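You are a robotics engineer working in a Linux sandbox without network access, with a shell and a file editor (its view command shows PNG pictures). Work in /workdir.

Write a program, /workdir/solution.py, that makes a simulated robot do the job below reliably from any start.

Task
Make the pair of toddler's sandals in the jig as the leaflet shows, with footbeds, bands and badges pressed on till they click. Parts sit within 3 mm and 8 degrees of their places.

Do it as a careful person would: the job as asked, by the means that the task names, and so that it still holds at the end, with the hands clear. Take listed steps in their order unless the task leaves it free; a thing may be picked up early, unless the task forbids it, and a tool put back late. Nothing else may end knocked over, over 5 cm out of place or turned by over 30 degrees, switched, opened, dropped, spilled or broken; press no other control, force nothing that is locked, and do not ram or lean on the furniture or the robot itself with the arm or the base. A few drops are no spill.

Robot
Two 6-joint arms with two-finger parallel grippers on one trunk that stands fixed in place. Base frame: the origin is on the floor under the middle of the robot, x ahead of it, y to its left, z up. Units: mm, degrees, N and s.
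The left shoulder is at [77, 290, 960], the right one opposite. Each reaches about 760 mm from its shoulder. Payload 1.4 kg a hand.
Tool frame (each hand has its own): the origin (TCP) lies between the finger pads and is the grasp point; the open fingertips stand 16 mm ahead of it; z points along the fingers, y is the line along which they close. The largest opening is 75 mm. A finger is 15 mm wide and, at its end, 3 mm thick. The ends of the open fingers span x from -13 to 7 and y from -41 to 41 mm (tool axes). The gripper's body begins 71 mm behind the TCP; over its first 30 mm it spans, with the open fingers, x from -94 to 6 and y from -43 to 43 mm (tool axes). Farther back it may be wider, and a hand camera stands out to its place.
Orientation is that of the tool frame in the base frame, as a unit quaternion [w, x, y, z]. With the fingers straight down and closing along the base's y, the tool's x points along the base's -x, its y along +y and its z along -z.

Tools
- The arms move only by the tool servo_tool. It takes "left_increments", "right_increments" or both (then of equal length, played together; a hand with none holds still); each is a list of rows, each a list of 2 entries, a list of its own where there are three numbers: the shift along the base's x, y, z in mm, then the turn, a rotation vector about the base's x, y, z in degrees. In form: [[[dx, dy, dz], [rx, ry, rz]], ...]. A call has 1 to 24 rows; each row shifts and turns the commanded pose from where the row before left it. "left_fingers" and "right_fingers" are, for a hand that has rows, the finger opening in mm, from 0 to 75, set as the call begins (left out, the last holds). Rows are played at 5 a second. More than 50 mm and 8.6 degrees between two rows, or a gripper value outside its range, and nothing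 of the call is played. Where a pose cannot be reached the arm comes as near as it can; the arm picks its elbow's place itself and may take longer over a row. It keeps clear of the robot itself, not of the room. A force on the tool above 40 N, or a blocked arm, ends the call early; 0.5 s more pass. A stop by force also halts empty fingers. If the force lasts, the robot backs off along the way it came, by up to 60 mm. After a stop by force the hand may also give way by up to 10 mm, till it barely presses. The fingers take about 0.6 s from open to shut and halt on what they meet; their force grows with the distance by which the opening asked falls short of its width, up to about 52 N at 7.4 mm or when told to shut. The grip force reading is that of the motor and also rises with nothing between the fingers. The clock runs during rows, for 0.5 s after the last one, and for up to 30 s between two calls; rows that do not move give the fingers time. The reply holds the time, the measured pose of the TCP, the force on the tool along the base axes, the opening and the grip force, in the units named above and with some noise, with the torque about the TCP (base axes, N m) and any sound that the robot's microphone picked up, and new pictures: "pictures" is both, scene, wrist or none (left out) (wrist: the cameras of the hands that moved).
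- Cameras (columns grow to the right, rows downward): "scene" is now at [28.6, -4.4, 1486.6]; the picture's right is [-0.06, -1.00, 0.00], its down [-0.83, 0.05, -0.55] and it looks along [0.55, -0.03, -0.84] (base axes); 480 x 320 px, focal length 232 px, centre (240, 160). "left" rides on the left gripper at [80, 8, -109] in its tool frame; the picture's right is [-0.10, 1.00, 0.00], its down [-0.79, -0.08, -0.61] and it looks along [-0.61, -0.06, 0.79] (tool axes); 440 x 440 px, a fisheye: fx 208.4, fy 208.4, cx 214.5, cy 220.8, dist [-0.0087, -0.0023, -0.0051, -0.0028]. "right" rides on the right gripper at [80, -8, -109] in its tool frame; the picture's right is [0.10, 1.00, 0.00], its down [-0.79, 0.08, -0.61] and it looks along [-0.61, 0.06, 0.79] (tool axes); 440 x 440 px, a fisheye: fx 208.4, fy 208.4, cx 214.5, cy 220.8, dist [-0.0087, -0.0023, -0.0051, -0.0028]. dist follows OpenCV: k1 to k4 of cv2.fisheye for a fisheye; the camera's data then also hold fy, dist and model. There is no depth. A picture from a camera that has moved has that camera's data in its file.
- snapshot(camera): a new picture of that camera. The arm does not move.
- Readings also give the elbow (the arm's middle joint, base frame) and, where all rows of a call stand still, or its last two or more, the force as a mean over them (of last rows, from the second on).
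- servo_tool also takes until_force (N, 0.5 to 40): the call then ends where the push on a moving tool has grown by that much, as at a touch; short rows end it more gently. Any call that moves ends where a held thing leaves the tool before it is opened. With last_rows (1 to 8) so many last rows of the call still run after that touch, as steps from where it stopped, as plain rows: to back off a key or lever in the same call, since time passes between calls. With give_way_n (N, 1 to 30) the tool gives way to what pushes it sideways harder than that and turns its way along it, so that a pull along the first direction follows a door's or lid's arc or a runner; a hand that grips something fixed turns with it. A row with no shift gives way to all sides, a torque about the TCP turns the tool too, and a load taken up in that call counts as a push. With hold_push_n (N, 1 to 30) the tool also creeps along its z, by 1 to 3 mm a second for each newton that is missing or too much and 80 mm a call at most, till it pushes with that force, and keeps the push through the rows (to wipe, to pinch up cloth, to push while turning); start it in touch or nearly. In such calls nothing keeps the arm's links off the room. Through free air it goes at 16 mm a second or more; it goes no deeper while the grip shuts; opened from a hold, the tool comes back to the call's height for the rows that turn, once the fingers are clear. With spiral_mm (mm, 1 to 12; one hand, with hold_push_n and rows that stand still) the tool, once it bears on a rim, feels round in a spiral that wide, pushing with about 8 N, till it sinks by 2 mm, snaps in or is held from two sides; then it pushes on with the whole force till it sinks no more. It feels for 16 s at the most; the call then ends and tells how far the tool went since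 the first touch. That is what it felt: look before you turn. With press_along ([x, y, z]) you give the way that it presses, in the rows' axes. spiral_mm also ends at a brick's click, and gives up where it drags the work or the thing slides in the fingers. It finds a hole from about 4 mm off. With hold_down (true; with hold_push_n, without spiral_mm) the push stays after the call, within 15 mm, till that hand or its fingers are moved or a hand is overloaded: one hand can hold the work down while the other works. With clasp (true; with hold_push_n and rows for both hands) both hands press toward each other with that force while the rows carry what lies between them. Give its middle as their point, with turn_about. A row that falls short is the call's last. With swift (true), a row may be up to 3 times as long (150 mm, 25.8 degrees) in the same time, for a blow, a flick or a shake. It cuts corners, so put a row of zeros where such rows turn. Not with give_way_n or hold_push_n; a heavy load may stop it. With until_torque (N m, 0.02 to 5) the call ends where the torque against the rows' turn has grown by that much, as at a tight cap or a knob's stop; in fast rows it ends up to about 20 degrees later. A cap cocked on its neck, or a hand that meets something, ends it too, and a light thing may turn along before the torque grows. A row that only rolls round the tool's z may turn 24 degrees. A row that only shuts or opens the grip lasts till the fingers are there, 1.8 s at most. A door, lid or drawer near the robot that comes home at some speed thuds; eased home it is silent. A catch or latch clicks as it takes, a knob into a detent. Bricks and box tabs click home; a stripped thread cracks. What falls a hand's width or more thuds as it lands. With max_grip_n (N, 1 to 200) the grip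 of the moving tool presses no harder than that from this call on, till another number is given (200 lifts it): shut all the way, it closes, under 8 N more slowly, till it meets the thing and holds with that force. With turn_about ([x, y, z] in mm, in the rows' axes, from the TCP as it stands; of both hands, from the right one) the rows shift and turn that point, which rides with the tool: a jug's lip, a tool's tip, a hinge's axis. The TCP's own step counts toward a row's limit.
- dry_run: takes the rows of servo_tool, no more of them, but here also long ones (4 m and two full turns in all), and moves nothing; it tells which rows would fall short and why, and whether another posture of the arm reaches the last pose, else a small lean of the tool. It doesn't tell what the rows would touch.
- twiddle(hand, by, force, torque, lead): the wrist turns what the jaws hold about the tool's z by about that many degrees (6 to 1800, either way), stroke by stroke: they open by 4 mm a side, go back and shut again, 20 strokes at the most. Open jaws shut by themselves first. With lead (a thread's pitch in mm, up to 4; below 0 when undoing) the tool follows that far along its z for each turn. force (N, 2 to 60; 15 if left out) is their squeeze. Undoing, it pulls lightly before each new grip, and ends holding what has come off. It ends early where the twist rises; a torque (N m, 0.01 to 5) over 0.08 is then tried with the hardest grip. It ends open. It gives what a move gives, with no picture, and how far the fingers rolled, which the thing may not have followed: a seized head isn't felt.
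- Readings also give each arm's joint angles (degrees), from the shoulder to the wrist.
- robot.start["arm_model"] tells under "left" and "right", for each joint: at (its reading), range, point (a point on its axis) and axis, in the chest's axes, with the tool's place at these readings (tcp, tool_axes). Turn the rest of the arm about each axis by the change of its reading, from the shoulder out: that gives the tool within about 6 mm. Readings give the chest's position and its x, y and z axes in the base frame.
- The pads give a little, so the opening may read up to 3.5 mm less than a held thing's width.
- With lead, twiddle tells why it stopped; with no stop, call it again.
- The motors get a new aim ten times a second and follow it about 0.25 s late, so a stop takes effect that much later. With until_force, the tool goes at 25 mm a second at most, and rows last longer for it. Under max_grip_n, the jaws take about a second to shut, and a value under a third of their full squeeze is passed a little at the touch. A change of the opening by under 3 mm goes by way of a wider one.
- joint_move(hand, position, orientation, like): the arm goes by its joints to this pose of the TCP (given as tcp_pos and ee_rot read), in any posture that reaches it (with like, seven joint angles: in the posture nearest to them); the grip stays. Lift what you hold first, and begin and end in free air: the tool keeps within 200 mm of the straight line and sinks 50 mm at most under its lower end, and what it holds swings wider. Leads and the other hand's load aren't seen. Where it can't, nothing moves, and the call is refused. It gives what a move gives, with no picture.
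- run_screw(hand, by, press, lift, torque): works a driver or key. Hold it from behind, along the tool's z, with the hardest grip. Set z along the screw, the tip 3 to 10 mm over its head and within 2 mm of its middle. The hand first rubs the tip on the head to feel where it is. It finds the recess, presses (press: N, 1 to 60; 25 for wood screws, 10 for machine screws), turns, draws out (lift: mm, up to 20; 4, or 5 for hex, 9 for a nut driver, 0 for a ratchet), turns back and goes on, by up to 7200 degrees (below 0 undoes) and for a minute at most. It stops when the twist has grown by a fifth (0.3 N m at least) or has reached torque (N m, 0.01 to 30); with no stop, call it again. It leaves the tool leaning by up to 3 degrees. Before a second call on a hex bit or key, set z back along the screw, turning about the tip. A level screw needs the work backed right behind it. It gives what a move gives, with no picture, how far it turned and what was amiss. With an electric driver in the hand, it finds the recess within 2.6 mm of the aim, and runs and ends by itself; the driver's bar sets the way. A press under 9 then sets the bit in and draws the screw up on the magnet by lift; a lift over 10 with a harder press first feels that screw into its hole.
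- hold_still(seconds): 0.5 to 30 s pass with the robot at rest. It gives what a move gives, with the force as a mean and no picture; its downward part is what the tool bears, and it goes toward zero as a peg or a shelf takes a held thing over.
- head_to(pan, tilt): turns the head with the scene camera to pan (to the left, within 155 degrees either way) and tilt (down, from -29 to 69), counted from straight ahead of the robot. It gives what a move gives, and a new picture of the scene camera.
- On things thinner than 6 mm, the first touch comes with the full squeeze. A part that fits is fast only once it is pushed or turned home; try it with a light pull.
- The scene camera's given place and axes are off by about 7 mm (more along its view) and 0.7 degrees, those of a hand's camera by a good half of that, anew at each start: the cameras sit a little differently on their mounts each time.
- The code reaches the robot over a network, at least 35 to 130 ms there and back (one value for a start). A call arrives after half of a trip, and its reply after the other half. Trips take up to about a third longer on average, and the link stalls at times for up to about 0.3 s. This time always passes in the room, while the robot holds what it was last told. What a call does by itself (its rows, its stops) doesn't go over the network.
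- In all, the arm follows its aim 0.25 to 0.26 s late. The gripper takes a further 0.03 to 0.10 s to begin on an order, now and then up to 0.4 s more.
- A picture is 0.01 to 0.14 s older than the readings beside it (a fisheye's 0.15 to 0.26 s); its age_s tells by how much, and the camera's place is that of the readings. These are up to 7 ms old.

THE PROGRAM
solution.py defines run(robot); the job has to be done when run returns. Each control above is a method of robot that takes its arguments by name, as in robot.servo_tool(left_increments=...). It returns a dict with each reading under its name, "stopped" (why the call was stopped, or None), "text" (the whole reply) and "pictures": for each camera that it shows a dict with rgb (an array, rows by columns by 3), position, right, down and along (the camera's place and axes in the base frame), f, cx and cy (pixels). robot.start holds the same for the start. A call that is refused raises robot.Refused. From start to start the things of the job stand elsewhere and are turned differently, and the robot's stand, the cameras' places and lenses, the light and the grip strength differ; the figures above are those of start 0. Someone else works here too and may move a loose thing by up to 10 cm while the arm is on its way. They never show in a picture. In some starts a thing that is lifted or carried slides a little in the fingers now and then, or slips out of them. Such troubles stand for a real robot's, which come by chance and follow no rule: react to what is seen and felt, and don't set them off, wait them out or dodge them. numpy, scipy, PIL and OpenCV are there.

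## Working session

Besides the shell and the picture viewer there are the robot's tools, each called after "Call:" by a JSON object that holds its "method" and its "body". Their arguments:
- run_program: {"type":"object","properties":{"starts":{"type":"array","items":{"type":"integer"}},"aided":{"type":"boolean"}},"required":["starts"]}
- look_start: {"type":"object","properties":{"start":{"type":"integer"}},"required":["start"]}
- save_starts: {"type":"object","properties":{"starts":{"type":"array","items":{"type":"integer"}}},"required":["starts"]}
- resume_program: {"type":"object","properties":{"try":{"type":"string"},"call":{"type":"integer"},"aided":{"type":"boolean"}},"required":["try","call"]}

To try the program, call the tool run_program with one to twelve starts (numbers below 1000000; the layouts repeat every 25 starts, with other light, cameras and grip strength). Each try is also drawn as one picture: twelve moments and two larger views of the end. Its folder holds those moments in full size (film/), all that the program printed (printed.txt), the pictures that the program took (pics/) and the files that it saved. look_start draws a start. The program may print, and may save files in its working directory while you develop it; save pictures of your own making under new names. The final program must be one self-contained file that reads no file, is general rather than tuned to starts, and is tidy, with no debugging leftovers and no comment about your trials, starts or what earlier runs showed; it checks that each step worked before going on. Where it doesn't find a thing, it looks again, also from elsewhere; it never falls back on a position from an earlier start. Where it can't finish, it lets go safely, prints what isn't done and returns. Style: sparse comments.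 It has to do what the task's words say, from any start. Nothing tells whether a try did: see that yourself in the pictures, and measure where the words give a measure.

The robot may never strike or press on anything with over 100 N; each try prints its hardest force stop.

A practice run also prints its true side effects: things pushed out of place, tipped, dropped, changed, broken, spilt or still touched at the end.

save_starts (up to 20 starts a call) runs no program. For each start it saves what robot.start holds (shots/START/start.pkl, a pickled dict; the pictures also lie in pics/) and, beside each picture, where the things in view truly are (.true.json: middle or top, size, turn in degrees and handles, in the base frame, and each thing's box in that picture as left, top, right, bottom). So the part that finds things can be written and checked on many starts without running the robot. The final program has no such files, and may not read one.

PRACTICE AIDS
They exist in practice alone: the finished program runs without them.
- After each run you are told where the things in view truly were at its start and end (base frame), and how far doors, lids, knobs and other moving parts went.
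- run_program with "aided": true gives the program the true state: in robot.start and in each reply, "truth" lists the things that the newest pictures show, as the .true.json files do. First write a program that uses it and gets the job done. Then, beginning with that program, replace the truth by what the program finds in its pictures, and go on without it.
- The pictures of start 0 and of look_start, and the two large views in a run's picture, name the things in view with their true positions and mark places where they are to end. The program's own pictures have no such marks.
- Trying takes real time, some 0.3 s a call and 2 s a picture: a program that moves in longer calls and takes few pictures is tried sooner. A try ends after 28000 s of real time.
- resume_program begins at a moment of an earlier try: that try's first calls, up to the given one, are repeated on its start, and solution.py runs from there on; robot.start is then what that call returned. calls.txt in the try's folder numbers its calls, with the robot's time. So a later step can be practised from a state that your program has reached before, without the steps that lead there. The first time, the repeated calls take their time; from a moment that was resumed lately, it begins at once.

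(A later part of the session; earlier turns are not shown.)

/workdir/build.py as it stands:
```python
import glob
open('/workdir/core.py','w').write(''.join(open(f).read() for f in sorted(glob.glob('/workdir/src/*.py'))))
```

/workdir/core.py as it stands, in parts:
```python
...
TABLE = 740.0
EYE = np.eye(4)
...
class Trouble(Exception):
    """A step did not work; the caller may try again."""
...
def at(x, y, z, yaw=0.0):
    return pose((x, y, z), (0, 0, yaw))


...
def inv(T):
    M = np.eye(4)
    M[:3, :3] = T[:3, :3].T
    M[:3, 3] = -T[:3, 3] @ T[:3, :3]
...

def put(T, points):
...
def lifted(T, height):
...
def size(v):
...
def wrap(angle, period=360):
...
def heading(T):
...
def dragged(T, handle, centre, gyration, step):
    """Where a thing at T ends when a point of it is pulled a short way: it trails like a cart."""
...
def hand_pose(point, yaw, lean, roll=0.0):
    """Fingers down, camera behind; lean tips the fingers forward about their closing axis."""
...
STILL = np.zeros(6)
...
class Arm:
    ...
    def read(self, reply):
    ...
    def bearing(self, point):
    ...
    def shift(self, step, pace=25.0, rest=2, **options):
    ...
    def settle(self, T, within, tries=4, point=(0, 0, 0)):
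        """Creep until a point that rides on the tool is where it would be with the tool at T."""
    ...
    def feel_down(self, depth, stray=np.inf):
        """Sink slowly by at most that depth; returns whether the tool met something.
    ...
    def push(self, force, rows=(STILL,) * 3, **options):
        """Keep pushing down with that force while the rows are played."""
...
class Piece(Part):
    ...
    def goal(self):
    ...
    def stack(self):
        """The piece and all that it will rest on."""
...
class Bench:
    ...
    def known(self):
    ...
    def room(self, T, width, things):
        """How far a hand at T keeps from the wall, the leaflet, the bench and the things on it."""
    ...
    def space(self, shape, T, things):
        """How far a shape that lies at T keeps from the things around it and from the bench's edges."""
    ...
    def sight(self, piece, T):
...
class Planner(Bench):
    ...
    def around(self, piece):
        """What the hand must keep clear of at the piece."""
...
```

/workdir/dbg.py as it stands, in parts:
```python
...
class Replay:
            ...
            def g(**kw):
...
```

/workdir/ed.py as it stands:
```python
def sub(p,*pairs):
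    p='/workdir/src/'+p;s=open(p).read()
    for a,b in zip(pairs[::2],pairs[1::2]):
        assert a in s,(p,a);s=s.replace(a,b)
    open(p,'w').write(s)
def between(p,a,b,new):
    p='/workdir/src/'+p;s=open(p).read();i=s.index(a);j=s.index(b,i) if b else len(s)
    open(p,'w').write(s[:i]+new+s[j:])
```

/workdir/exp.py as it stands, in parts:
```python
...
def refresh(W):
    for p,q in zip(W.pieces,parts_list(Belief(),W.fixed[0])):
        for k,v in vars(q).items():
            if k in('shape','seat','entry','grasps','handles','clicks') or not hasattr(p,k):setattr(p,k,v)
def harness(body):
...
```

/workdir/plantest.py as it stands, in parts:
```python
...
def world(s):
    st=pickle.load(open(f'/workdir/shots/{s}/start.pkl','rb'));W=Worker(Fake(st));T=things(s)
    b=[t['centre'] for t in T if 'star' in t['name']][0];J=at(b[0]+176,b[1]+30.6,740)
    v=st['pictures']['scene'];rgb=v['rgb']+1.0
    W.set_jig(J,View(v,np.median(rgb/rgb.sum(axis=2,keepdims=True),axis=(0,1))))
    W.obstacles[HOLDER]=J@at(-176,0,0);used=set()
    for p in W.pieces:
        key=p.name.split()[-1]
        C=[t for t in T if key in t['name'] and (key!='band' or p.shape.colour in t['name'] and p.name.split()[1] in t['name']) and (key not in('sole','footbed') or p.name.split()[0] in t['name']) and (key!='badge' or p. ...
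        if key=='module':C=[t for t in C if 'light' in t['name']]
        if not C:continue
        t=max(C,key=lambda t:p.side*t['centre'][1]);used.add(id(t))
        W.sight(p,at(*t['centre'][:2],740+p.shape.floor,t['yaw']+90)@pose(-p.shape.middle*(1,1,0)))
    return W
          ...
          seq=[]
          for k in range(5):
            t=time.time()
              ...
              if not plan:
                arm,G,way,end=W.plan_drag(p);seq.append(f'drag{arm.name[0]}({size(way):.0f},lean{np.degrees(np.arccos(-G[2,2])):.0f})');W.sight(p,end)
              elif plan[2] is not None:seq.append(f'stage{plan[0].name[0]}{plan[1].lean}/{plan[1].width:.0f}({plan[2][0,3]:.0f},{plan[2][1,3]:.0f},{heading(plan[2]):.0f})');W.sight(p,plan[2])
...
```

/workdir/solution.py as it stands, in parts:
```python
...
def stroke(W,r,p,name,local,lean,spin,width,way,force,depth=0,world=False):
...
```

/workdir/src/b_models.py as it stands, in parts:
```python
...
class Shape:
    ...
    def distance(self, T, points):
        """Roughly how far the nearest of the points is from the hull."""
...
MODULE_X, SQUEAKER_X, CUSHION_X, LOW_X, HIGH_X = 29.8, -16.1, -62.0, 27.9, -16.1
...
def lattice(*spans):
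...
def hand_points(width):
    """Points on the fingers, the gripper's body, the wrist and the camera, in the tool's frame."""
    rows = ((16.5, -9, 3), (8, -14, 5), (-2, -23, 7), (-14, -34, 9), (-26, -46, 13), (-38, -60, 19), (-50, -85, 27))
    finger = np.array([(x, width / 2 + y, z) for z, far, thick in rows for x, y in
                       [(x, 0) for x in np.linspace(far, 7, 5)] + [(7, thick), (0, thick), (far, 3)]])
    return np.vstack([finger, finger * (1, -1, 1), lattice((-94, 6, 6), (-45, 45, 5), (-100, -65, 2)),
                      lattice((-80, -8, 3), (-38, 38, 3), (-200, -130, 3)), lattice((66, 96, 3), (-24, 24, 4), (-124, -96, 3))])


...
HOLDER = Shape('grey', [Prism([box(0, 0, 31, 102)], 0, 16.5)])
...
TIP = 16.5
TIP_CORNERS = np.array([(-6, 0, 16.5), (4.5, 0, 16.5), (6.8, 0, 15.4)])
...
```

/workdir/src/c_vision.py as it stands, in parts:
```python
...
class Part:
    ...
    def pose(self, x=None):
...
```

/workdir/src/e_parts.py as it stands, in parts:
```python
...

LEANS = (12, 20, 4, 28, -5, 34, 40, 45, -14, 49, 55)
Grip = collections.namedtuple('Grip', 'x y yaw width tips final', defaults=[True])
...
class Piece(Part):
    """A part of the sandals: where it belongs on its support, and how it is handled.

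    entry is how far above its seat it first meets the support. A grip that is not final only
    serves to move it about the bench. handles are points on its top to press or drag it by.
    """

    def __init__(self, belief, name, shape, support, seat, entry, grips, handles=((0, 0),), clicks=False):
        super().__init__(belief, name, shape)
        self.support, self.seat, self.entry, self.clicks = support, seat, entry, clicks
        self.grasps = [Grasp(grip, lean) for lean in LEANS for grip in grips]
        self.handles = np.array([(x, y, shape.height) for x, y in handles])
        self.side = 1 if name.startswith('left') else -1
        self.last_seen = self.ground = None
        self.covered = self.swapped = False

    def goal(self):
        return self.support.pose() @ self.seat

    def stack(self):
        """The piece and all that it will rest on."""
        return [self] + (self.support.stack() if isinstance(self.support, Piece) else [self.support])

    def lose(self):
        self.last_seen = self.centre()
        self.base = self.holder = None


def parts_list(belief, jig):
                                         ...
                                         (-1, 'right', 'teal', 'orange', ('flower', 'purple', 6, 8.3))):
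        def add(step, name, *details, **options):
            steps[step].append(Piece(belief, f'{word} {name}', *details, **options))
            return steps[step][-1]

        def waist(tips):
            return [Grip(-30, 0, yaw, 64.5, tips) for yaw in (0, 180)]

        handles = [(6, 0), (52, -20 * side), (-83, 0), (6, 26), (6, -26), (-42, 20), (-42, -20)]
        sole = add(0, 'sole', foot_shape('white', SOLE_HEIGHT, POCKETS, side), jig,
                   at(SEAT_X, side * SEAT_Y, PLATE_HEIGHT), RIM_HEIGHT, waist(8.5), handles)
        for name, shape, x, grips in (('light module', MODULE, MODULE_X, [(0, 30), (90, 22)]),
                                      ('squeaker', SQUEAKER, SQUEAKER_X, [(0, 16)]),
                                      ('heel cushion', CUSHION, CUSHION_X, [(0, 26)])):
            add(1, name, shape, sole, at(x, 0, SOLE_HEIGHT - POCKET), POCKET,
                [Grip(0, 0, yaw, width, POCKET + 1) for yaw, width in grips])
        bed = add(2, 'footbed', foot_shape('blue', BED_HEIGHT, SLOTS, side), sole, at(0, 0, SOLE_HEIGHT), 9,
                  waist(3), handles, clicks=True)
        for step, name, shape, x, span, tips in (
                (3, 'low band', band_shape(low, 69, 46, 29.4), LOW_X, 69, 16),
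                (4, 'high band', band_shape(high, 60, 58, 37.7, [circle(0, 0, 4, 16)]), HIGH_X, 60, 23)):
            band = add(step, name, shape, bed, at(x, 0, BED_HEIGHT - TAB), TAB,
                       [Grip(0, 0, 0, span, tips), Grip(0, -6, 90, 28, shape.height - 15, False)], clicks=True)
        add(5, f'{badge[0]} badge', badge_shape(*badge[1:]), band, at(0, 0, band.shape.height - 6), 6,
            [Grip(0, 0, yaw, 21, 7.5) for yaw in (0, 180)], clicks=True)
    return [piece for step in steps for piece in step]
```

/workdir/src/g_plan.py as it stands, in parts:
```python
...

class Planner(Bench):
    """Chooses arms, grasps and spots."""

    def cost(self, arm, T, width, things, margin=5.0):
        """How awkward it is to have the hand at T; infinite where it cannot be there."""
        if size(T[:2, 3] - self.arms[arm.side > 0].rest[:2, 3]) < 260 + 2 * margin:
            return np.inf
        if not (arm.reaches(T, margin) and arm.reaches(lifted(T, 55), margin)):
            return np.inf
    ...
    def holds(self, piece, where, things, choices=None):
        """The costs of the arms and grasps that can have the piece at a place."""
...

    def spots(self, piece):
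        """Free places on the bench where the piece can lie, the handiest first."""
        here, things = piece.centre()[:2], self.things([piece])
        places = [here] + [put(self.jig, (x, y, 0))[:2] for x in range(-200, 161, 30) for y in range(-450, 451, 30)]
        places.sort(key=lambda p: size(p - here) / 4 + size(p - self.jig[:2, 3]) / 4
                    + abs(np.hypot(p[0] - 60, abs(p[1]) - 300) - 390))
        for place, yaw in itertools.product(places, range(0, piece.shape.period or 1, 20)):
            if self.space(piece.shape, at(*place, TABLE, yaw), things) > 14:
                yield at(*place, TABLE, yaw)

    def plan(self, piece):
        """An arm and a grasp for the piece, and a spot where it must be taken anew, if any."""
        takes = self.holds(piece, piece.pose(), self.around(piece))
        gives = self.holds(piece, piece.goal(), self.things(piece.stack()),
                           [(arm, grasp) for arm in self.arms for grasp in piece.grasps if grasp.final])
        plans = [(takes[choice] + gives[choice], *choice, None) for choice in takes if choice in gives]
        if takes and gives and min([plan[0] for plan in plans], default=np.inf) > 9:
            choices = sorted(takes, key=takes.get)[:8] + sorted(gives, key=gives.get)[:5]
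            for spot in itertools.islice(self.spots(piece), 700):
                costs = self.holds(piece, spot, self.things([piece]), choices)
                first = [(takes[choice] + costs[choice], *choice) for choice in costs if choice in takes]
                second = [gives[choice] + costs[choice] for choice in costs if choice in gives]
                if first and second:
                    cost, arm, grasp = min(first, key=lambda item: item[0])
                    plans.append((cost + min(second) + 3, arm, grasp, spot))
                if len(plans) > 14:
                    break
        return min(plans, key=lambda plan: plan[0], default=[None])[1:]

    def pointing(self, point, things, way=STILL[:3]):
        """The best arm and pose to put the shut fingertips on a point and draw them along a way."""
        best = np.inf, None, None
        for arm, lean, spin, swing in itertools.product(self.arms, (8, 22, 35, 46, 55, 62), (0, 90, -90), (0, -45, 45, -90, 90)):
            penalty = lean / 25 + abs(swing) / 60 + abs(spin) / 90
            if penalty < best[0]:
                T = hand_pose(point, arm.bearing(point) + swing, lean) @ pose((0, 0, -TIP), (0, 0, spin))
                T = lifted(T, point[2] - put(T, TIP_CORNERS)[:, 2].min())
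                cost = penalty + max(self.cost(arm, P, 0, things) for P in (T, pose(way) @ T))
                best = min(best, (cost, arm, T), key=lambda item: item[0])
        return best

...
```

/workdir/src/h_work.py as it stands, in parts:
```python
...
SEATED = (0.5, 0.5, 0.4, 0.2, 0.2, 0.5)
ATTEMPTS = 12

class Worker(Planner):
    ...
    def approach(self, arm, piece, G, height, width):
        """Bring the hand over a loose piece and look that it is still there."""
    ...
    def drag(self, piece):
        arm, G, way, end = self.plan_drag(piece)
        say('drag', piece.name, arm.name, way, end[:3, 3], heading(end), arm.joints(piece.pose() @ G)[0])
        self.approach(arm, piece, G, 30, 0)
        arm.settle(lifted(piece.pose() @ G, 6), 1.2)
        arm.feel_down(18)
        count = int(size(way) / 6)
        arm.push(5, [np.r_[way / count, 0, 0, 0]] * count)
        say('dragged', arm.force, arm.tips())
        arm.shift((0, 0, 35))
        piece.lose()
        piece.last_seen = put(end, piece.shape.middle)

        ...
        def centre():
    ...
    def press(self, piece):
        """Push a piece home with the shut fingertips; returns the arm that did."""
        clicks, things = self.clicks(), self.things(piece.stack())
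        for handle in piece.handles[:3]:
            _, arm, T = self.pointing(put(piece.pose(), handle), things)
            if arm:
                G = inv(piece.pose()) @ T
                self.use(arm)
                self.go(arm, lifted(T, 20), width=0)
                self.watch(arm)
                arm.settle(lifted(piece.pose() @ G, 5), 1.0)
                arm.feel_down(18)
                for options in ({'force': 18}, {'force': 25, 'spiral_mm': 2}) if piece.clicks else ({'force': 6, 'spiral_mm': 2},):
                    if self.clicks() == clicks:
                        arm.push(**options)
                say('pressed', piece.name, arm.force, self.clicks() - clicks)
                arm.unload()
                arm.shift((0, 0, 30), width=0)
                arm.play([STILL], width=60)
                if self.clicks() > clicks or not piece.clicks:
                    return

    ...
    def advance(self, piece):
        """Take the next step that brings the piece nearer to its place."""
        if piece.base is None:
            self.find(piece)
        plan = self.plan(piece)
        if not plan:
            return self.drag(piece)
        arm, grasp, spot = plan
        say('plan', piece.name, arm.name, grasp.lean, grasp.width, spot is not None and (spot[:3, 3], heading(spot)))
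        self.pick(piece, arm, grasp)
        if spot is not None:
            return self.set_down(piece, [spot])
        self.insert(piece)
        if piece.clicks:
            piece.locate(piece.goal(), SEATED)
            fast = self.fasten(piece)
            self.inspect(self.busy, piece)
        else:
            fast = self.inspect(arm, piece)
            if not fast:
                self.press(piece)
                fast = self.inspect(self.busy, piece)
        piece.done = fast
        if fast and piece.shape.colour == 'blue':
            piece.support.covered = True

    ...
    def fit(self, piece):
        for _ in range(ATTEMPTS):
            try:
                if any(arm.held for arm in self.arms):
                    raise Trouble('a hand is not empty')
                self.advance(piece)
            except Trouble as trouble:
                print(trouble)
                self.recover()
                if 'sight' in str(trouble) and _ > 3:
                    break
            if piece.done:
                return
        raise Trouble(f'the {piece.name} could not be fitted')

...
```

Call:
{"method": "run_program", "body": {"starts": [75,100], "aided": true}}

```text
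start 75: the program ran to its end; ended at 251 s after 136 calls; force stops 0; side effects: none; picture: runs/023_start75/film.png
truly, at the start (base frame, mm): left sandal sole middle [569.0, 181.0, 752.0], turned 168.0 degrees; heel cushion middle [512.0, 305.0, 748.0], turned 174.0 degrees; squeaker middle [522.0, 436.0, 748.0], turned 86.0 degrees; light module middle [494.0, 354.0, 748.0], turned 108.0 degrees; right sandal sole middle [646.0, -227.0, 752.0], turned -88.0 degrees; heel cushion middle [618.0, -489.0, 748.0], turned 21.0 degrees; squeaker middle [480.0, -554.0, 748.0], turned -153.0 degrees; light module middle [494.0, -264.0, 748.0], turned -105.0 degrees; left sandal footbed middle [772.0, 322.0, 747.0], turned 175.0 degrees; orange low sandal band middle [415.0, 266.0, 763.0], turned -148.0 degrees; teal high sandal band middle [404.0, 137.0, 769.0], turned 52.0 degrees; yellow star badge middle [415.0, -81.0, 759.0], turned -90.0 degrees; right sandal footbed middle [639.0, -360.0, 747.0], turned -117.0 degrees; teal low sandal band middle [476.0, -439.0, 763.0], turned 18.0 degrees; orange high sandal band middle [405.0, -235.0, 769.0], turned 75.0 degrees; purple flower badge middle [415.0, -20.0, 759.0], turned -90.0 degrees
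truly, at the end (base frame, mm): left sandal sole middle [569.0, 181.0, 752.0], turned 168.0 degrees; heel cushion middle [512.0, 305.0, 748.0], turned 174.0 degrees; squeaker middle [507.0, 431.0, 748.0], turned 84.0 degrees; light module middle [518.0, 357.0, 748.0], turned 107.0 degrees; right sandal sole middle [646.0, -227.0, 752.0], turned -88.0 degrees; heel cushion middle [618.0, -489.0, 748.0], turned 21.0 degrees; light module middle [494.0, -264.0, 748.0], turned -105.0 degrees; left sandal footbed middle [772.0, 322.0, 747.0], turned 175.0 degrees; orange low sandal band middle [393.0, 267.0, 763.0], turned -150.0 degrees; teal high sandal band middle [404.0, 137.0, 769.0], turned 52.0 degrees; right sandal footbed middle [634.0, -359.0, 747.0], turned -117.0 degrees; teal low sandal band middle [476.0, -439.0, 763.0], turned 19.0 degrees; orange high sandal band middle [405.0, -235.0, 769.0], turned 75.0 degrees; sealer handle middle [430.0, -600.0, 751.0], turned -90.0 degrees; timer module middle [427.0, -700.0, 757.0], turned -90.0 degrees

start 100: the program ran to its end; ended at 344 s after 164 calls; force stops 2, the hardest at 47 N; side effects: sandal left toe on the floor; sandal left bed is still touched; picture: runs/023_start100/film.png
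truly, at the start (base frame, mm): left sandal sole middle [569.0, 181.0, 752.0], turned 168.0 degrees; heel cushion middle [512.0, 305.0, 748.0], turned 174.0 degrees; squeaker middle [522.0, 436.0, 748.0], turned 86.0 degrees; light module middle [494.0, 354.0, 748.0], turned 108.0 degrees; right sandal sole middle [646.0, -227.0, 752.0], turned -88.0 degrees; heel cushion middle [618.0, -489.0, 748.0], turned 21.0 degrees; squeaker middle [480.0, -554.0, 748.0], turned -153.0 degrees; light module middle [494.0, -264.0, 748.0], turned -105.0 degrees; left sandal footbed middle [772.0, 322.0, 747.0], turned 175.0 degrees; orange low sandal band middle [415.0, 266.0, 763.0], turned -148.0 degrees; teal high sandal band middle [404.0, 137.0, 769.0], turned 52.0 degrees; yellow star badge middle [415.0, -81.0, 759.0], turned -90.0 degrees; right sandal footbed middle [639.0, -360.0, 747.0], turned -117.0 degrees; teal low sandal band middle [476.0, -439.0, 763.0], turned 18.0 degrees; orange high sandal band middle [405.0, -235.0, 769.0], turned 75.0 degrees; purple flower badge middle [415.0, -20.0, 759.0], turned -90.0 degrees
truly, at the end (base frame, mm): left sandal sole middle [566.0, 181.0, 752.0], turned 168.0 degrees; heel cushion middle [512.0, 305.0, 748.0], turned 174.0 degrees; light module middle [494.0, 354.0, 748.0], turned 108.0 degrees; right sandal sole middle [542.0, -238.0, 752.0], turned -89.0 degrees; heel cushion middle [549.0, -458.0, 748.0], turned 14.0 degrees; light module middle [467.0, -281.0, 748.0], turned -63.0 degrees; left sandal footbed middle [226.0, 373.0, 989.0], turned -78.0 degrees; teal high sandal band middle [404.0, 137.0, 769.0], turned 52.0 degrees; yellow star badge middle [415.0, -81.0, 759.0], turned -90.0 degrees;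 right sandal footbed middle [619.0, -357.0, 747.0], turned -115.0 degrees; teal low sandal band middle [430.0, -437.0, 763.0], turned 17.0 degrees; orange high sandal band middle [405.0, -235.0, 769.0], turned 75.0 degrees; purple flower badge middle [415.0, -20.0, 759.0], turned -90.0 degrees; clamp strip middle [590.0, -577.0, 753.0], turned 0.0 degrees; clamp strip middle [590.0, -625.0, 753.0], turned 0.0 degrees; leaflet middle [856.0, -77.0, 873.0], turned -87.0 degrees
```

```bash
cd /workdir && for s in 75 100; do grep -v -E "^(watch|refit|survey|apart|   #.*force$|resight|confirm)" runs/023_start$s/out.txt | cut -c1-220; done
```

```text
began 22:11:47 /workdir/runs/023_start75
STROKE right footbed (5, 0, 14) 20 0 0 (-25, 0) 2 reach False 64.35819747451785
   # 47 right hand out of reach, approached as far as the arm can: row 10 (row 10: the arm can't take that pose from this posture; short by 20.0 mm and 2.0 degrees)
the right arm was stopped on its way: out of reach
   # 48 right hand out of reach, approached as far as the arm can: row 2 (row 2: the arm can't take that pose from this posture; short by 16.0 mm and 0.0 degrees)
STROKE right footbed (5, 0, 14) 20 0 0 (-25, 0) 6 reach False 64.35819747451785
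   # 49 right hand out of reach, approached as far as the arm can: row 3 (row 3: the arm can't take that pose from this posture; short by 21.0 mm and 2.0 degrees)
the right arm was stopped on its way: out of reach
   # 50 right hand out of reach, approached as far as the arm can: row 2 (row 2: the arm can't take that pose from this posture; short by 16.0 mm and 0.0 degrees)
STROKE right footbed (5, 0, 14) 20 0 20 (-25, 0) 6 reach False 64.35819747451785
   # 51 right hand out of reach, approached as far as the arm can: row 3 (row 3: the arm can't take that pose from this posture; short by 22.0 mm and 2.0 degrees)
the right arm was stopped on its way: out of reach
   # 52 right hand out of reach, approached as far as the arm can: row 1 (row 1: the arm can't take that pose from this posture; short by 8.0 mm and 0.0 degrees)
STROKE right footbed (5, 0, 14) 45 90 0 (-25, 0) 5 reach True 39.10229073212247
  before [([639.0, -360.0, 747.0], -117.0, 0)]
  tips 753.428842284599 [-3.3  0.6  5. ]
  after tips 752.974776815813 [ 2.  -0.2  4.1] [-15.11   0.87  -1.11]
  after [([639.0, -360.0, 747.0], -116.0, 0)]
STROKE right footbed (5, 0, 14) 45 0 0 (25, 0) 5 reach True 29.697770542341345
  before [([639.0, -360.0, 747.0], -116.0, 0)]
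  tips 752.4735757423111 [-0.2 -0.6  4.9]
  after tips 751.6761186657296 [-4.6 -0.1  4.4] [28.18 -3.78 -0.95]
  after [([639.0, -360.0, 747.0], -116.0, 0)]
STROKE right footbed (5, 0, 14) 45 0 0 (-25, 0) 5 reach True 29.697770542341345
  before [([639.0, -360.0, 747.0], -116.0, 0)]
  tips 752.3466528805976 [-3.   0.   5.4]
  after tips 752.2853531856665 [ 2.7 -1.2  4.4] [-15.82   0.98  -0.37]
  after [([638.0, -359.0, 747.0], -116.0, 0)]
STROKE right footbed (5, 0, 14) 55 90 0 (-25, 0) 3 reach True 23.884637569605616
  before [([638.0, -359.0, 747.0], -116.0, 0)]
  tips 753.8854205925551 [-2.4  0.6  5.5]
  after tips 753.7481596268476 [ 2.3 -0.6  3.5] [-17.79   0.44  -0.77]
  after [([634.0, -359.0, 747.0], -117.0, 0)]
STROKE left light module (0, 0, 16) 55 90 0 (-30, 0) 3 reach True 25.58463756960566
  before [([494.0, 354.0, 748.0], 108.0, 0)]
  tips 768.0818678262195 [ 0.9 -2.  -2.1]
  after tips 769.5586753863156 [2.5 0.8 5.3] [-22.47  -2.18   0.84]
  after [([494.0, 354.0, 748.0], 108.0, 0)]
STROKE left light module (0, 0, 16) 20 0 0 (30, 0) 3 reach True 66.0581974745179
  before [([494.0, 354.0, 748.0], 108.0, 0)]
  tips 755.884249544985 [0.3 0.3 3.9]
  after tips 755.1963651994572 [-5.2 -0.8  3. ] [29.53  3.88 -0.69]
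  after [([518.0, 357.0, 748.0], 107.0, 0)]
STROKE right heel cushion (0, 0, 16) 55 90 0 (-30, 0) 3 reach True 25.884637569605616
  before [([618.0, -489.0, 748.0], 21.0, 0)]
  tips 756.5341492682618 [-1.4  0.1  5.1]
  after tips 742.2163126733917 [ 0.8 -0.2  1.4] [-30.04  11.79 -13.95]
  after [([618.0, -489.0, 748.0], 21.0, 0)]
STROKE left squeaker (0, 0, 16) 55 90 0 (-30, 0) 3 reach True -18.89015548229588
  before [([522.0, 436.0, 748.0], 86.0, 0)]
  tips 753.3919598908969 [-2.1 -0.3  5.3]
  after tips 752.8751929367027 [ 0.6 -0.6  4.4] [-22.57  -8.4   -0.95]
  after [([507.0, 431.0, 748.0], 84.0, 0)]
ended 22:15:29 cpu 31.320617254
began 22:11:47 /workdir/runs/023_start100
STROKE right heel cushion (28, 0, 9) 55 90 0 (-50, 0) 0 reach True 18.884637569605616
  before [([618.0, -489.0, 748.0], 21.0, 0)]
  tips 749.3189815772926 [-2.9  0.6  2. ]
  after tips 752.8663579336109 [ 2.6 -1.  -1.1] [-41.32  17.23   3.23]
  after [([582.0, -475.0, 748.0], 21.0, 0)]
STROKE left squeaker (23, 0, 9) 55 90 0 (-45, 0) 0 reach True -26.490108415519558
  before [([522.0, 436.0, 748.0], 86.0, 0)]
   # 63 stopped in row 3 (left hand): the force on the tool passed its limit at 47 N (the readings are from after the stop)
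the left arm met something
STROKE right heel cushion (28, 0, 10) 62 -90 0 (-50, 0) 0 reach True 8.529290688398419
  before [([582.0, -475.0, 748.0], 21.0, 0)]
  tips 752.1178448035923 [-2.2 -1.   3.1]
  after tips 755.0770938216137 [ 2.4 -0.7 -1.7] [-43.66  16.45   2.69]
  after [([546.0, -461.0, 748.0], 20.0, 0)]
STROKE left squeaker (23, 0, 10) 62 -90 0 (-45, 0) 0 reach True -33.66809707524749
   # 79 stopped in row 8 (left hand): the force on the tool passed its limit at 40 N (the readings are from after the stop)
the left arm was stopped on its way: stopped in row 8 (left hand): the force on the tool passed its limit at 40 N (the readings are from after the stop); the commanded pose is now the measured one
STROKE right heel cushion (27, 0, 8) 45 0 0 (-50, 0) 0 reach True 23.697770542341345
  before [([546.0, -461.0, 748.0], 20.0, 0)]
  tips 756.2982955631827 [ 1.5 -0.5  5.7]
  after tips 755.2398142339168 [ 2.8 -1.1 -1.5] [-44.28  16.84  -1.14]
  after [([549.0, -458.0, 748.0], 14.0, 0)]
STROKE left squeaker (22, 0, 8) 45 0 0 (-45, 0) 0 reach True -5.120436902082588
  before [([522.0, 436.0, 748.0], 86.0, 0)]
  tips 747.2375420073432 [-1.5 -0.7  1.5]
  after tips 748.5405333811533 [ 2.7  0.3 -1.6] [-41.55 -11.57   1.27]
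  after [([483.0, 425.0, 748.0], 84.0, 0)]
STROKE left light module (30, 0, 9) 60 90 0 (-60, 0) 0 reach True 10.478856829700362
  before [([494.0, 354.0, 748.0], 108.0, 0)]
  tips 777.3828756805175 [-0.6  0.1  0. ]
  after tips 777.0877676916832 [0.4 0.4 2.5] [-57.59  -5.91  -0.27]
   # 114 heard: thud
  after [([494.0, 354.0, 748.0], 108.0, 0)]
STROKE right sole (-62, 0, 18) 50 90 0 (-70, 0) 3 reach True 35.91519024909894
  before [([646.0, -227.0, 752.0], -88.0, 0)]
  tips 753.8329324285642 [-2.4 -1.3  5.7]
  after tips 753.4613469390558 [ 3.1 -0.7  5. ] [-55.25  -4.97  -1.59]
  after [([590.0, -233.0, 752.0], -89.0, 0)]
STROKE right sole (30, 0, 18) 40 0 0 (-50, 0) 3 reach True 46.00069617941472
  before [([583.0, -233.0, 752.0], -89.0, 0)]
  tips 750.1016869061036 [-3.8  0.   7.2]
  after tips 750.7560813499781 [4.4 0.4 3.5] [-28.64  -3.28   0.1 ]
  after [([542.0, -238.0, 752.0], -89.0, 0)]
STROKE left footbed (28, -31, 14) 50 90 0 (-80, 0) 3 reach True 31.91519024909894
  before [([772.0, 322.0, 747.0], 175.0, 0)]
  tips 754.3968861628184 [-2.2  0.7  0.6]
  after tips 744.9265641132786 [3.9 1.2 5.5] [-62.12   2.44 -11.04]
  after [([678.0, 328.0, 776.0], -170.0, 67)]
STROKE right footbed (-16, 26.5, 14) 40 0 0 (-50, 0) 3 reach True 42.00069617941472
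  before [([639.0, -360.0, 747.0], -117.0, 0)]
  tips 754.8549491335772 [-1.1 -0.5  2.4]
  after tips 753.7589785736827 [ 5.1 -0.6  2.7] [-31.3    4.74  -1.55]
  after [([619.0, -357.0, 747.0], -115.0, 0)]
ended 22:16:33 cpu 44.448137601
```

View /workdir/runs/023_start100/film.png

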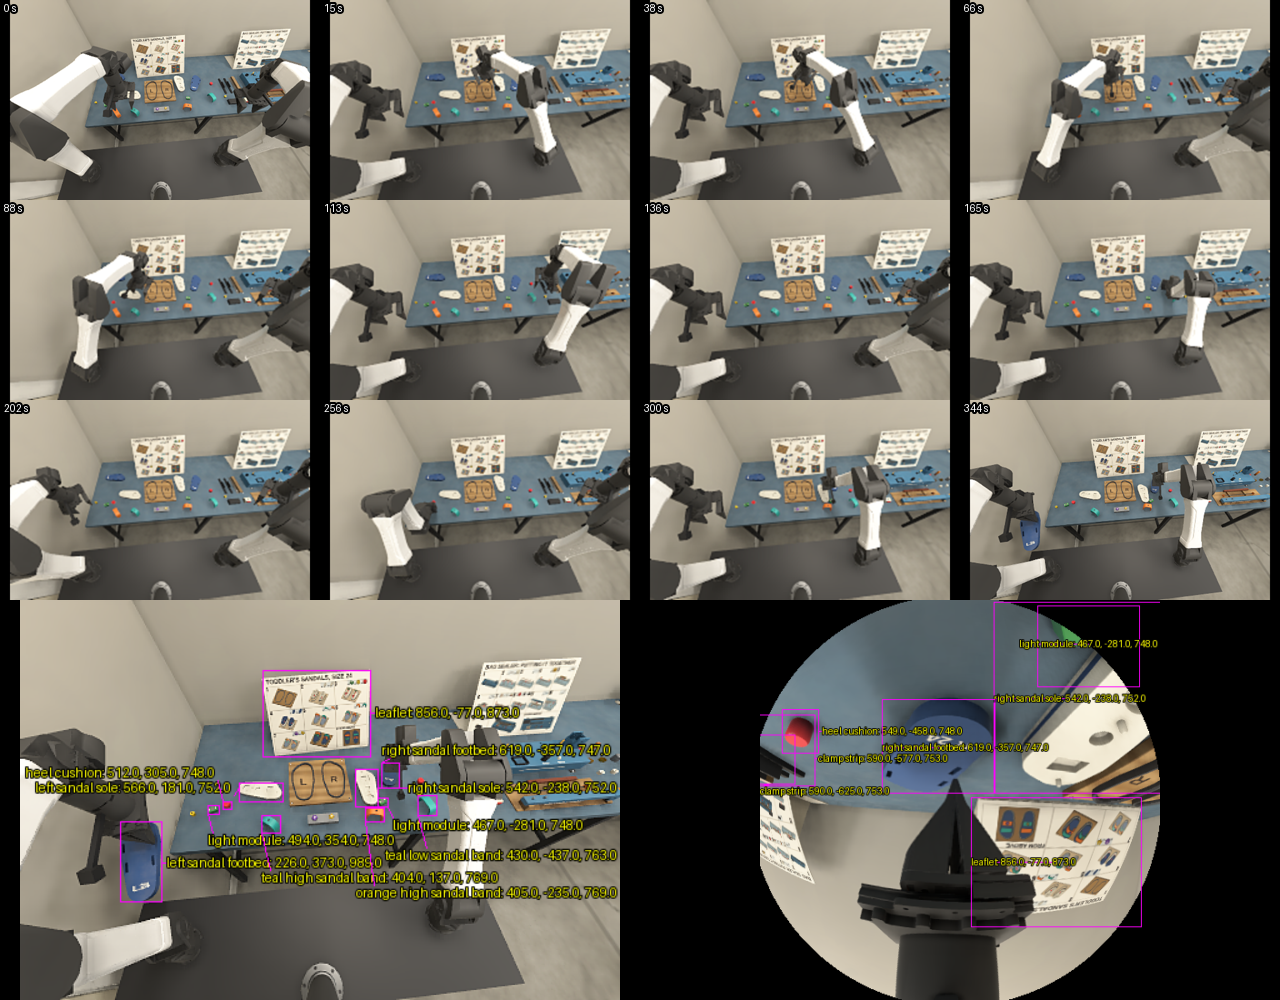

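```bash
cd /workdir
python3 - <<'E'
from ed import *
sub('e_parts.py',"LEANS = (12, 20, 4, 28, -5, 34, 40, 45, -14, 49, 55)","LEANS = (12, 20, 4, 28, -5, 34, 40, 45, -14, 49, -24, 55, -33, 61)",
"""    entry is how far above its seat it first meets the support. A grip that is not final only
    serves to move it about the bench. handles are points on its top to press or drag it by.
""","""    entry is how far above its seat it first meets the support. A grip that is not final only
    serves to move it about the bench. pads are points on its top to press on. hooks are rounds
    (x, y, radius) whose edge a fingertip can draw it by; those of no radius are pockets.
""",
"grips, handles=((0, 0),), clicks=False):","grips, pads=((0, 0),), hooks=(), clicks=False):",
"self.handles = np.array([(x, y, shape.height) for x, y in handles])","self.pads, self.hooks = [(x, y, shape.height) for x, y in pads], hooks",
"""        handles = [(6, 0), (52, -20 * side), (-83, 0), (6, 26), (6, -26), (-42, 20), (-42, -20)]
""","""        pads = [(6, 0), (52, -20 * side), (-83, 0)]
""",
"RIM_HEIGHT, waist(8.5), handles)","RIM_HEIGHT, waist(8.5), pads, [(MODULE_X, 0, 0), (CUSHION_X, 0, 0)])",
"for yaw, width in grips])","for yaw, width in grips], hooks=[(0, 0, size(shape.corners[:, :2]).max())])",
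"waist(3), handles, clicks=True)","waist(3), pads, [(-65, 0, 28), (-15, 0, 34), (28, 0, 39), (55, -11 * side, 25)], clicks=True)",
"Grip(0, -6, 90, 28, shape.height - 15, False)], clicks=True)","Grip(0, -6, 90, 28, shape.height - 15, False),\n                        Grip(0, 8 - span / 2, 90, 28, shape.height - 22, False)], clicks=True)")
between('g_plan.py',"    def pointing(",None,'''    def pointing(self, point, things, way=STILL[:3], yaw=None):
        """The cost, arm and pose that put the shut fingertips on a point and draw them along a way."""
        best = np.inf, None, None
        for arm, lean, spin in itertools.product(self.arms, (8, 22, 35, 45, 52, 58), (0, 90, -90)):
            for swing in (0, -45, 45, -90, 90) if yaw is None else [wrap(yaw - arm.bearing(point))]:
                penalty = lean / 25 + abs(swing) / 60 + abs(spin) / 90
                if penalty < best[0]:
                    T = hand_pose(point, arm.bearing(point) + swing, lean) @ pose((0, 0, -TIP), (0, 0, spin))
                    T = lifted(T, point[2] - put(T, TIP_CORNERS)[:, 2].min())
                    cost = penalty + self.cost(arm, T, 0, things)
                    for share in (1, 0.5):
                        cost += cost < best[0] and self.cost(arm, pose(way * share) @ T, 0, things, 9) / 2
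                    best = min(best, (cost, arm, T), key=lambda item: item[0])
        return best

    def strokes(self, piece):
        """Points to hook the piece at, ways to draw it, where it ends then and the yaw that the hand needs."""
        things, start = self.things([piece]), piece.pose()
        least = min(8, self.space(piece.shape, start, things) - 1)
        for (x, y, radius), side, turn in itertools.product(piece.hooks, range(0, 360, 20), (0, -30, 30)):
            point = put(at(x, y, piece.shape.height - 6, side), (radius and radius + 9, 0, 0))
            if turn and radius < 20 or radius and piece.shape.distance(EYE, [point]) < 6:
                continue
            yaw, end = heading(start) + side + turn, start
            step = put(at(0, 0, 0, yaw), (-10, 0, 0))
            for count in range(1, 7 if radius else 13):
                end = dragged(end, point if radius else (x, y, 0), piece.shape.middle, piece.shape.radius / 2, step)
                if self.space(piece.shape, end, things) < least:
                    break
                if count % 3 == 0:
                    yield put(start, point), step * (count + 1.2), end, yaw if radius else None

    def plan_drag(self, piece):
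        """An arm, its pose at the piece and a way that draw the piece to where a hand can take it."""
        things, plans = self.things([piece]), []
        for point, way, end, yaw in self.strokes(piece):
            off = min(abs(np.hypot(end[0, 3] - 60, end[1, 3] - 300 * side) - 380) for side in (1, -1))
            plans.append((off / 20, point, way, end, yaw))
        choices = []
        for off, point, way, end, yaw in sorted(plans, key=lambda plan: plan[0]):
            cost, arm, T = self.pointing(point, things, way, yaw)
            if arm:
                takes = self.holds(piece, end, things)
                ease = min(takes.values()) - min(len(takes), 8) if takes else 20
                choices.append((ease + off / 2 + cost / 2 + size(way) / 50, arm, inv(piece.pose()) @ T, way, end))
            if len(choices) > 25:
                break
        if not choices:
            raise Trouble(f'the {piece.name} is out of reach')
        return min(choices, key=lambda choice: choice[0])[1:]


''')
sub('h_work.py',"""        self.approach(arm, piece, G, 30, 0)
        arm.settle(lifted(piece.pose() @ G, 6), 1.2)
        arm.feel_down(18)
        count = int(size(way) / 6)
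        arm.push(5, [np.r_[way / count, 0, 0, 0]] * count)
""","""        self.approach(arm, piece, G, 34, 0)
        arm.settle(lifted(piece.pose() @ G, 12), 1.0)
        arm.feel_down(13)
        arm.shift(way - (0, 0, 2), pace=5, until_force=18)
""","for handle in piece.handles[:3]:","for pad in piece.pads:","put(piece.pose(), handle), things)","put(piece.pose(), pad), things)")
sub('b_models.py',"lattice((66, 96, 3), (-24, 24, 4), (-124, -96, 3))])","lattice((66, 96, 3), (-24, 24, 4), (-124, -96, 3)),\n                      lattice((20, 50, 3), (-8, 8, 2), (-125, -110, 2))])")
E
sed -i "s/'handles','clicks'/'pads','hooks','clicks'/" exp.py
python3 - <<'E'
s=open('/workdir/plantest.py').read()
s=s.replace("    W.obstacles[HOLDER]","    x,y,a={3:(287,-21,0),6:(283,-128,-2),12:(264,18,1),15:(287,46,-1),17:(260,-27,3),20:(234,98,0),21:(266,40,-3),22:(271,21,1),0:(265,-27,3),16:(242,0,-3)}.get(s,(280,0,0));W.leaflet=J@at(x,y,0,a)\n    W.obstacles[HOLDER]")
open('/workdir/plantest.py','w').write(s)
E
python3 build.py; export OMP_NUM_THREADS=1 OPENBLAS_NUM_THREADS=1; (python3 plantest.py 0 2 4 6 8 10 12 14 16 18 20 22 24 > v/p1.txt 2>&1 &  python3 plantest.py 1 3 5 7 9 11 13 15 17 19 21 23 > v/p2.txt 2>&1; wait); cat v/p1.txt v/p2.txt | sort -n | cut -c1-330
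```

```text
0 18s worst 6s left sole: dragl(72,lean22) stagel12/64(541,190,60) l34 | left light module: l45 | left footbed: dragl(42,lean58) dragl(42,lean58) dragl(42,lean52) dragl(72,lean58) stagel45/64(511,190,80) | left low band: l45 | left star badge: r45
1 9s worst 4s left sole: stagel12/64(351,670,140) l12 | left light module: FAIL | right high band: stager45/60(381,70,0) l12
2 8s worst 1s right sole: stager12/64(421,-190,100) r12 | right footbed: stager12/64(451,-250,-80) r12
3 7s worst 2s left sole: stagel12/64(451,110,40) r20
4 4s worst 1s 
5 12s worst 4s left sole: dragl(132,lean45) stagel28/64(431,300,100) l12 | left footbed: stagel20/64(461,330,-80) l20
6 6s worst 1s right sole: stager12/64(411,-440,60) r12
7 16s worst 4s left sole: dragl(102,lean8) stagel34/64(521,290,100) l12 | right sole: stager12/64(461,-340,100) r12 | left footbed: stagel12/64(401,140,60) l12 | left high band: stagel12/28(401,110,20) l12 | right high band: stager-24/60(431,-310,40) r12
8 6s worst 2s left heel cushion: l49 | right footbed: stager20/64(521,-320,80) r12 | right low band: stager40/28(461,-260,60) r20 | left high band: stagel45/28(431,190,120) l28
9 9s worst 2s right sole: stager12/64(391,-340,80) r12 | left footbed: dragl(72,lean35) l12
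10 7s worst 1s left sole: stagel12/64(451,270,80) l12 | right footbed: dragr(72,lean45) r34
11 32s worst 5s left sole: dragl(42,lean8) dragl(42,lean35) dragl(72,lean8) dragl(42,lean22) dragl(42,lean22) | right sole: stager12/64(371,-210,100) r12 | right light module: r45 | right high band: stager49/28(431,-180,140) r20
12 10s worst 5s right sole: stager12/64(351,-470,-120) r12
13 8s worst 2s left sole: stagel28/64(411,160,-120) l12 | left high band: stagel4/60(411,130,160) l20
14 14s worst 5s left sole: stagel12/64(451,110,40) r20 | right sole: stager12/64(301,-520,40) r12 | left low band: stagel12/69(391,80,140) l20 | left high band: stagel4/60(391,80,140) l12
15 5s worst 1s left high band: stagel12/28(321,40,80) r20
16 8s worst 4s left sole: dragr(42,lean22) l12
17 13s worst 4s left sole: stagel20/64(271,-150,80) r12 | right sole: stager12/64(301,-210,-80) l20
18 12s worst 3s left sole: stagel12/64(451,110,40) r20 | right sole: stager12/64(421,-340,80) r12 | left heel cushion: l45 | right footbed: stager40/64(481,-340,100) r12
19 5s worst 1s 
20 6s worst 1s right footbed: stager28/64(471,-250,100) r12
21 10s worst 5s right sole: stager12/64(381,-160,-60) l20
22 6s worst 1s right sole: stager28/64(521,-240,100) r12
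23 6s worst 1s left footbed: stagel20/64(441,220,-100) l12
24 7s worst 2s right sole: dragr(132,lean22) stager12/64(481,-320,80) r20 | left light module: stagel12/30(451,310,0) l45 | left low band: l45 | left high band: stagel28/28(451,280,40) l34 | right high band: stager61/28(451,-260,60) r28 | left star badge: r45
```

```bash
cd /workdir && cat > t31.py <<'E'
from plantest import *
W=world(int(sys.argv[1]));p=[q for q in W.pieces if q.name==sys.argv[2]][0]
takes=W.holds(p,p.pose(),W.around(p));gives=W.holds(p,p.goal(),W.things(p.stack()))
f=lambda D:[(a.name[0],g.lean,int(g.T[1,1]),round(float(c),1)) for (a,g),c in D.items()]
print(f(takes));print(f(gives));th=W.things([p]);out=[]
for x in range(-220,100,20):
  for y in range(-460,461,20):
    for yaw in range(0,360,20):
        T=W.jig@at(x,y,0,yaw)@pose(-p.shape.middle*(1,1,0));s=W.space(p.shape,T,th)
        if s>3:
            a=W.holds(p,T,th,list(takes))
            if a:
                b=W.holds(p,T,th,list(gives))
                if b:print(put(T,p.shape.middle)[:2],yaw,round(s),f(a)[:2],f(b)[:2])
E
time python3 t31.py 11 "left sole" | cut -c1-250 | head -30
```

```text
[('l', 20, -1, 0.9), ('l', 28, -1, 1.0), ('l', 34, -1, 1.2), ('l', 40, -1, 7.6)]
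[('l', 12, 1, 1.0), ('l', 20, 1, 0.8), ('l', 28, 1, 1.0), ('l', 34, 1, 1.2), ('l', 40, 1, 1.4), ('l', 45, 1, 1.7), ('l', 49, 1, 4.2), ('r', 34, 1, 1.4), ('r', 40, 1, 1.5), ('r', 45, 1, 1.7), ('r', 49, 1, 4.2)]
[361.  159.6] 120 4 [('l', 20, -1, 6.4)] [('r', 34, 1, 1.7), ('r', 40, 1, 1.9)]
[361.  279.6] 80 11 [('l', 20, -1, 1.6), ('l', 28, -1, 1.8)] [('l', 12, 1, 1.5), ('l', 20, 1, 2.8)]
[361.  279.6] 260 6 [('l', 20, -1, 1.3), ('l', 28, -1, 1.6)] [('l', 12, 1, 1.4), ('l', 20, 1, 1.6)]
real	0m8.870s
user	0m8.782s
sys	0m0.069s
```

```bash
cd /workdir && python3 - <<'E'
from ed import *
between('g_plan.py',"    def spots(",'''    def plan(self''','''    def spots(self, piece):
        """Free places on the bench where the piece can lie, the handiest first."""
        here, things = piece.centre()[:2], self.things([piece])
        places = [here] + [put(self.jig, (x, y, 0))[:2] for x in range(-200, 161, 20) for y in range(-460, 461, 20)]
        places.sort(key=lambda p: size(p - here) / 4 + size(p - self.jig[:2, 3]) / 4 + awkwardness(p))
        for least, stride in ((16, 2), (8, 1)):
            for place, yaw in itertools.product(places[::stride], range(0, piece.shape.period or 1, 20)):
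                spot = at(*place, TABLE, yaw) @ pose(-piece.shape.middle * (1, 1, 0))
                if awkwardness(place) < 170 and self.space(piece.shape, spot, things) > least:
                    yield spot

''')
sub('g_plan.py',"class Planner(Bench):",'''def awkwardness(point):
    """How far a place is from where either arm works best."""
    return abs(np.hypot(point[0] - 60, abs(point[1]) - 300) - 385)


class Planner(Bench):''',
"""            for spot in itertools.islice(self.spots(piece), 700):
                costs = self.holds(piece, spot, self.things([piece]), choices)
""","""            for spot in self.spots(piece):
                costs = self.holds(piece, spot, self.things([piece]), choices)
""","if len(plans) > 14:","if len(plans) > 8:",
"(8, 22, 35, 45, 52, 58)","(8, 22, 35, 45, 52, 58, 63)",
"cost = penalty + self.cost(arm, T, 0, things)","cost = penalty + self.cost(arm, T, 0, things, 3)",
"point = put(at(x, y, piece.shape.height - 6, side), (radius and radius + 9, 0, 0))\n            if turn and radius < 20 or radius and piece.shape.distance(EYE, [point]) < 6:",
"ray = put(at(x, y, piece.shape.height - 5, side), lattice((radius, radius * 1.4 + 8, 12), (0, 0, 1), (0, 0, 1)))\n            point = next((p for p in ray if not radius or piece.shape.distance(EYE, [p]) > 7), None)\n            if point is None or turn and radius < 20:",
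"7 if radius else 13","10 if radius else 13")
between('g_plan.py',"    def plan_drag(",None,'''    def plan_drag(self, piece):
        """An arm, its pose at the piece and a way that draw the piece to where a hand can take it."""
        things, choices = self.things([piece]), []
        for point, way, end, yaw in sorted(self.strokes(piece), key=lambda stroke: awkwardness(stroke[2][:2, 3])):
            cost, arm, T = self.pointing(point, things, way, yaw)
            if arm:
                takes = self.holds(piece, end, things)
                ease = min(takes.values()) - min(len(takes), 8) if takes else 20
                choices.append((ease + awkwardness(end[:2, 3]) / 30 + cost / 2 + size(way) / 100, arm, T, way, end))
            if len(choices) > 25:
                break
        if not choices:
            raise Trouble(f'the {piece.name} is out of reach')
        return min(choices, key=lambda choice: choice[0])[1:]

    def plan_room(self, piece):
        """A neighbour that is in the piece's way, an arm and a grasp for it, and a spot to move it to."""
        loose = [p for p in self.known() if p is not piece and not p.done and not p.shape.floor]
        for other in sorted(loose, key=lambda p: size(p.centre() - piece.centre()) + p.shape.radius)[:7]:
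            here, other.base = other.base, None
            plan = self.plan(piece)
            other.base = here
            takes = plan and self.holds(other, other.pose(), self.around(other))
            for spot in self.spots(other) if takes else ():
                if min(size(spot[:2, 3] - T[:2, 3]) for T in (piece.pose(), plan[2]) if T is not None) > 170:
                    costs = self.holds(other, spot, self.things([other]), takes)
                    if costs and min(costs.values()) < 3:
                        return other, *min(costs, key=lambda choice: costs[choice] + takes[choice]), spot
        return None


''')
sub('h_work.py',"        arm, G, way, end = self.plan_drag(piece)\n","        arm, T, way, end = self.plan_drag(piece)\n        G = inv(piece.pose()) @ T\n",
"""        if not plan:
            return self.drag(piece)
        arm, grasp, spot = plan
""","""        plan = (piece, *plan) if plan else self.plan_room(piece)
        if not plan:
            return self.drag(piece)
        piece, arm, grasp, spot = plan
""","ATTEMPTS = 12","ATTEMPTS = 18",
"""                if 'sight' in str(trouble) and _ > 3:
                    break
""","")
s=open('/workdir/plantest.py').read()
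s=s.replace("              if not plan:\n","              room=not plan and W.plan_room(p)\n              if room:seq.append(f'room[{room[0].name}]');W.sight(room[0],room[3])\n              elif not plan:\n").replace("arm,G,way,end=W.plan_drag(p);","arm,G,way,end=W.plan_drag(p);G=inv(p.pose())@G;").replace("range(5)","range(7)")
open('/workdir/plantest.py','w').write(s)
E
python3 build.py; export OMP_NUM_THREADS=1 OPENBLAS_NUM_THREADS=1; (python3 plantest.py 0 7 14 16 24 2 > v/p1.txt 2>&1 &  python3 plantest.py 1 5 9 11 17 18 > v/p2.txt 2>&1; wait); cat v/p1.txt v/p2.txt | sort -n | cut -c1-330
```

```text
0 12s worst 3s left sole: dragl(102,lean22) stagel12/64(534,175,60) l34 | left light module: l45 | left footbed: dragl(102,lean63) dragl(102,lean52) stagel-14/64(478,369,0) l34 | left low band: l45 | left star badge: r45
1 10s worst 4s left sole: stagel12/64(346,674,140) l12 | left light module: dragl(102,lean63) l40 | right high band: stager45/60(371,70,0) l12
2 7s worst 1s right sole: stager12/64(440,-184,100) r12 | right footbed: stager12/64(440,-224,100) r12
5 20s worst 12s left sole: dragl(132,lean45) stagel28/64(420,333,-100) l12 | left footbed: stagel20/64(442,286,80) l20
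7 18s worst 7s left sole: dragl(72,lean8) l-5 | right sole: stager12/64(452,-327,-80) r12 | left footbed: stagel12/64(414,125,60) l12 | left high band: stagel12/28(371,80,100) l12 | right high band: stager-24/60(451,-280,120) r12
9 10s worst 2s right sole: stager12/64(422,-334,80) r12 | left footbed: dragl(102,lean35) l12
11 18s worst 11s left sole: stagel20/64(362,286,80) l12 | right sole: stager12/64(380,-214,100) r12 | right light module: r45 | right high band: stager49/28(441,-240,60) r20
14 13s worst 3s left sole: stagel20/64(478,114,-120) l12 | right sole: stager12/64(358,-506,-120) r12 | left low band: stagel12/28(361,60,80) r12 | left high band: stagel12/28(361,60,80) r12
16 10s worst 4s left sole: dragl(102,lean8) l12
17 12s worst 4s left sole: stagel12/64(362,286,80) l12 | right sole: stager12/64(282,-167,-80) l12
18 9s worst 2s left sole: stagel12/64(424,125,60) l12 | right sole: stager12/64(422,-334,80) r12 | left heel cushion: l45 | right footbed: stager40/64(438,-386,-120) r12
24 8s worst 3s right sole: dragr(132,lean22) stager12/64(472,-324,80) r20 | left light module: stagel12/30(451,310,0) l45 | left low band: l45 | left high band: stagel28/28(431,190,120) l34 | right high band: stager61/28(431,-190,140) r28 | left star badge: r45
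```

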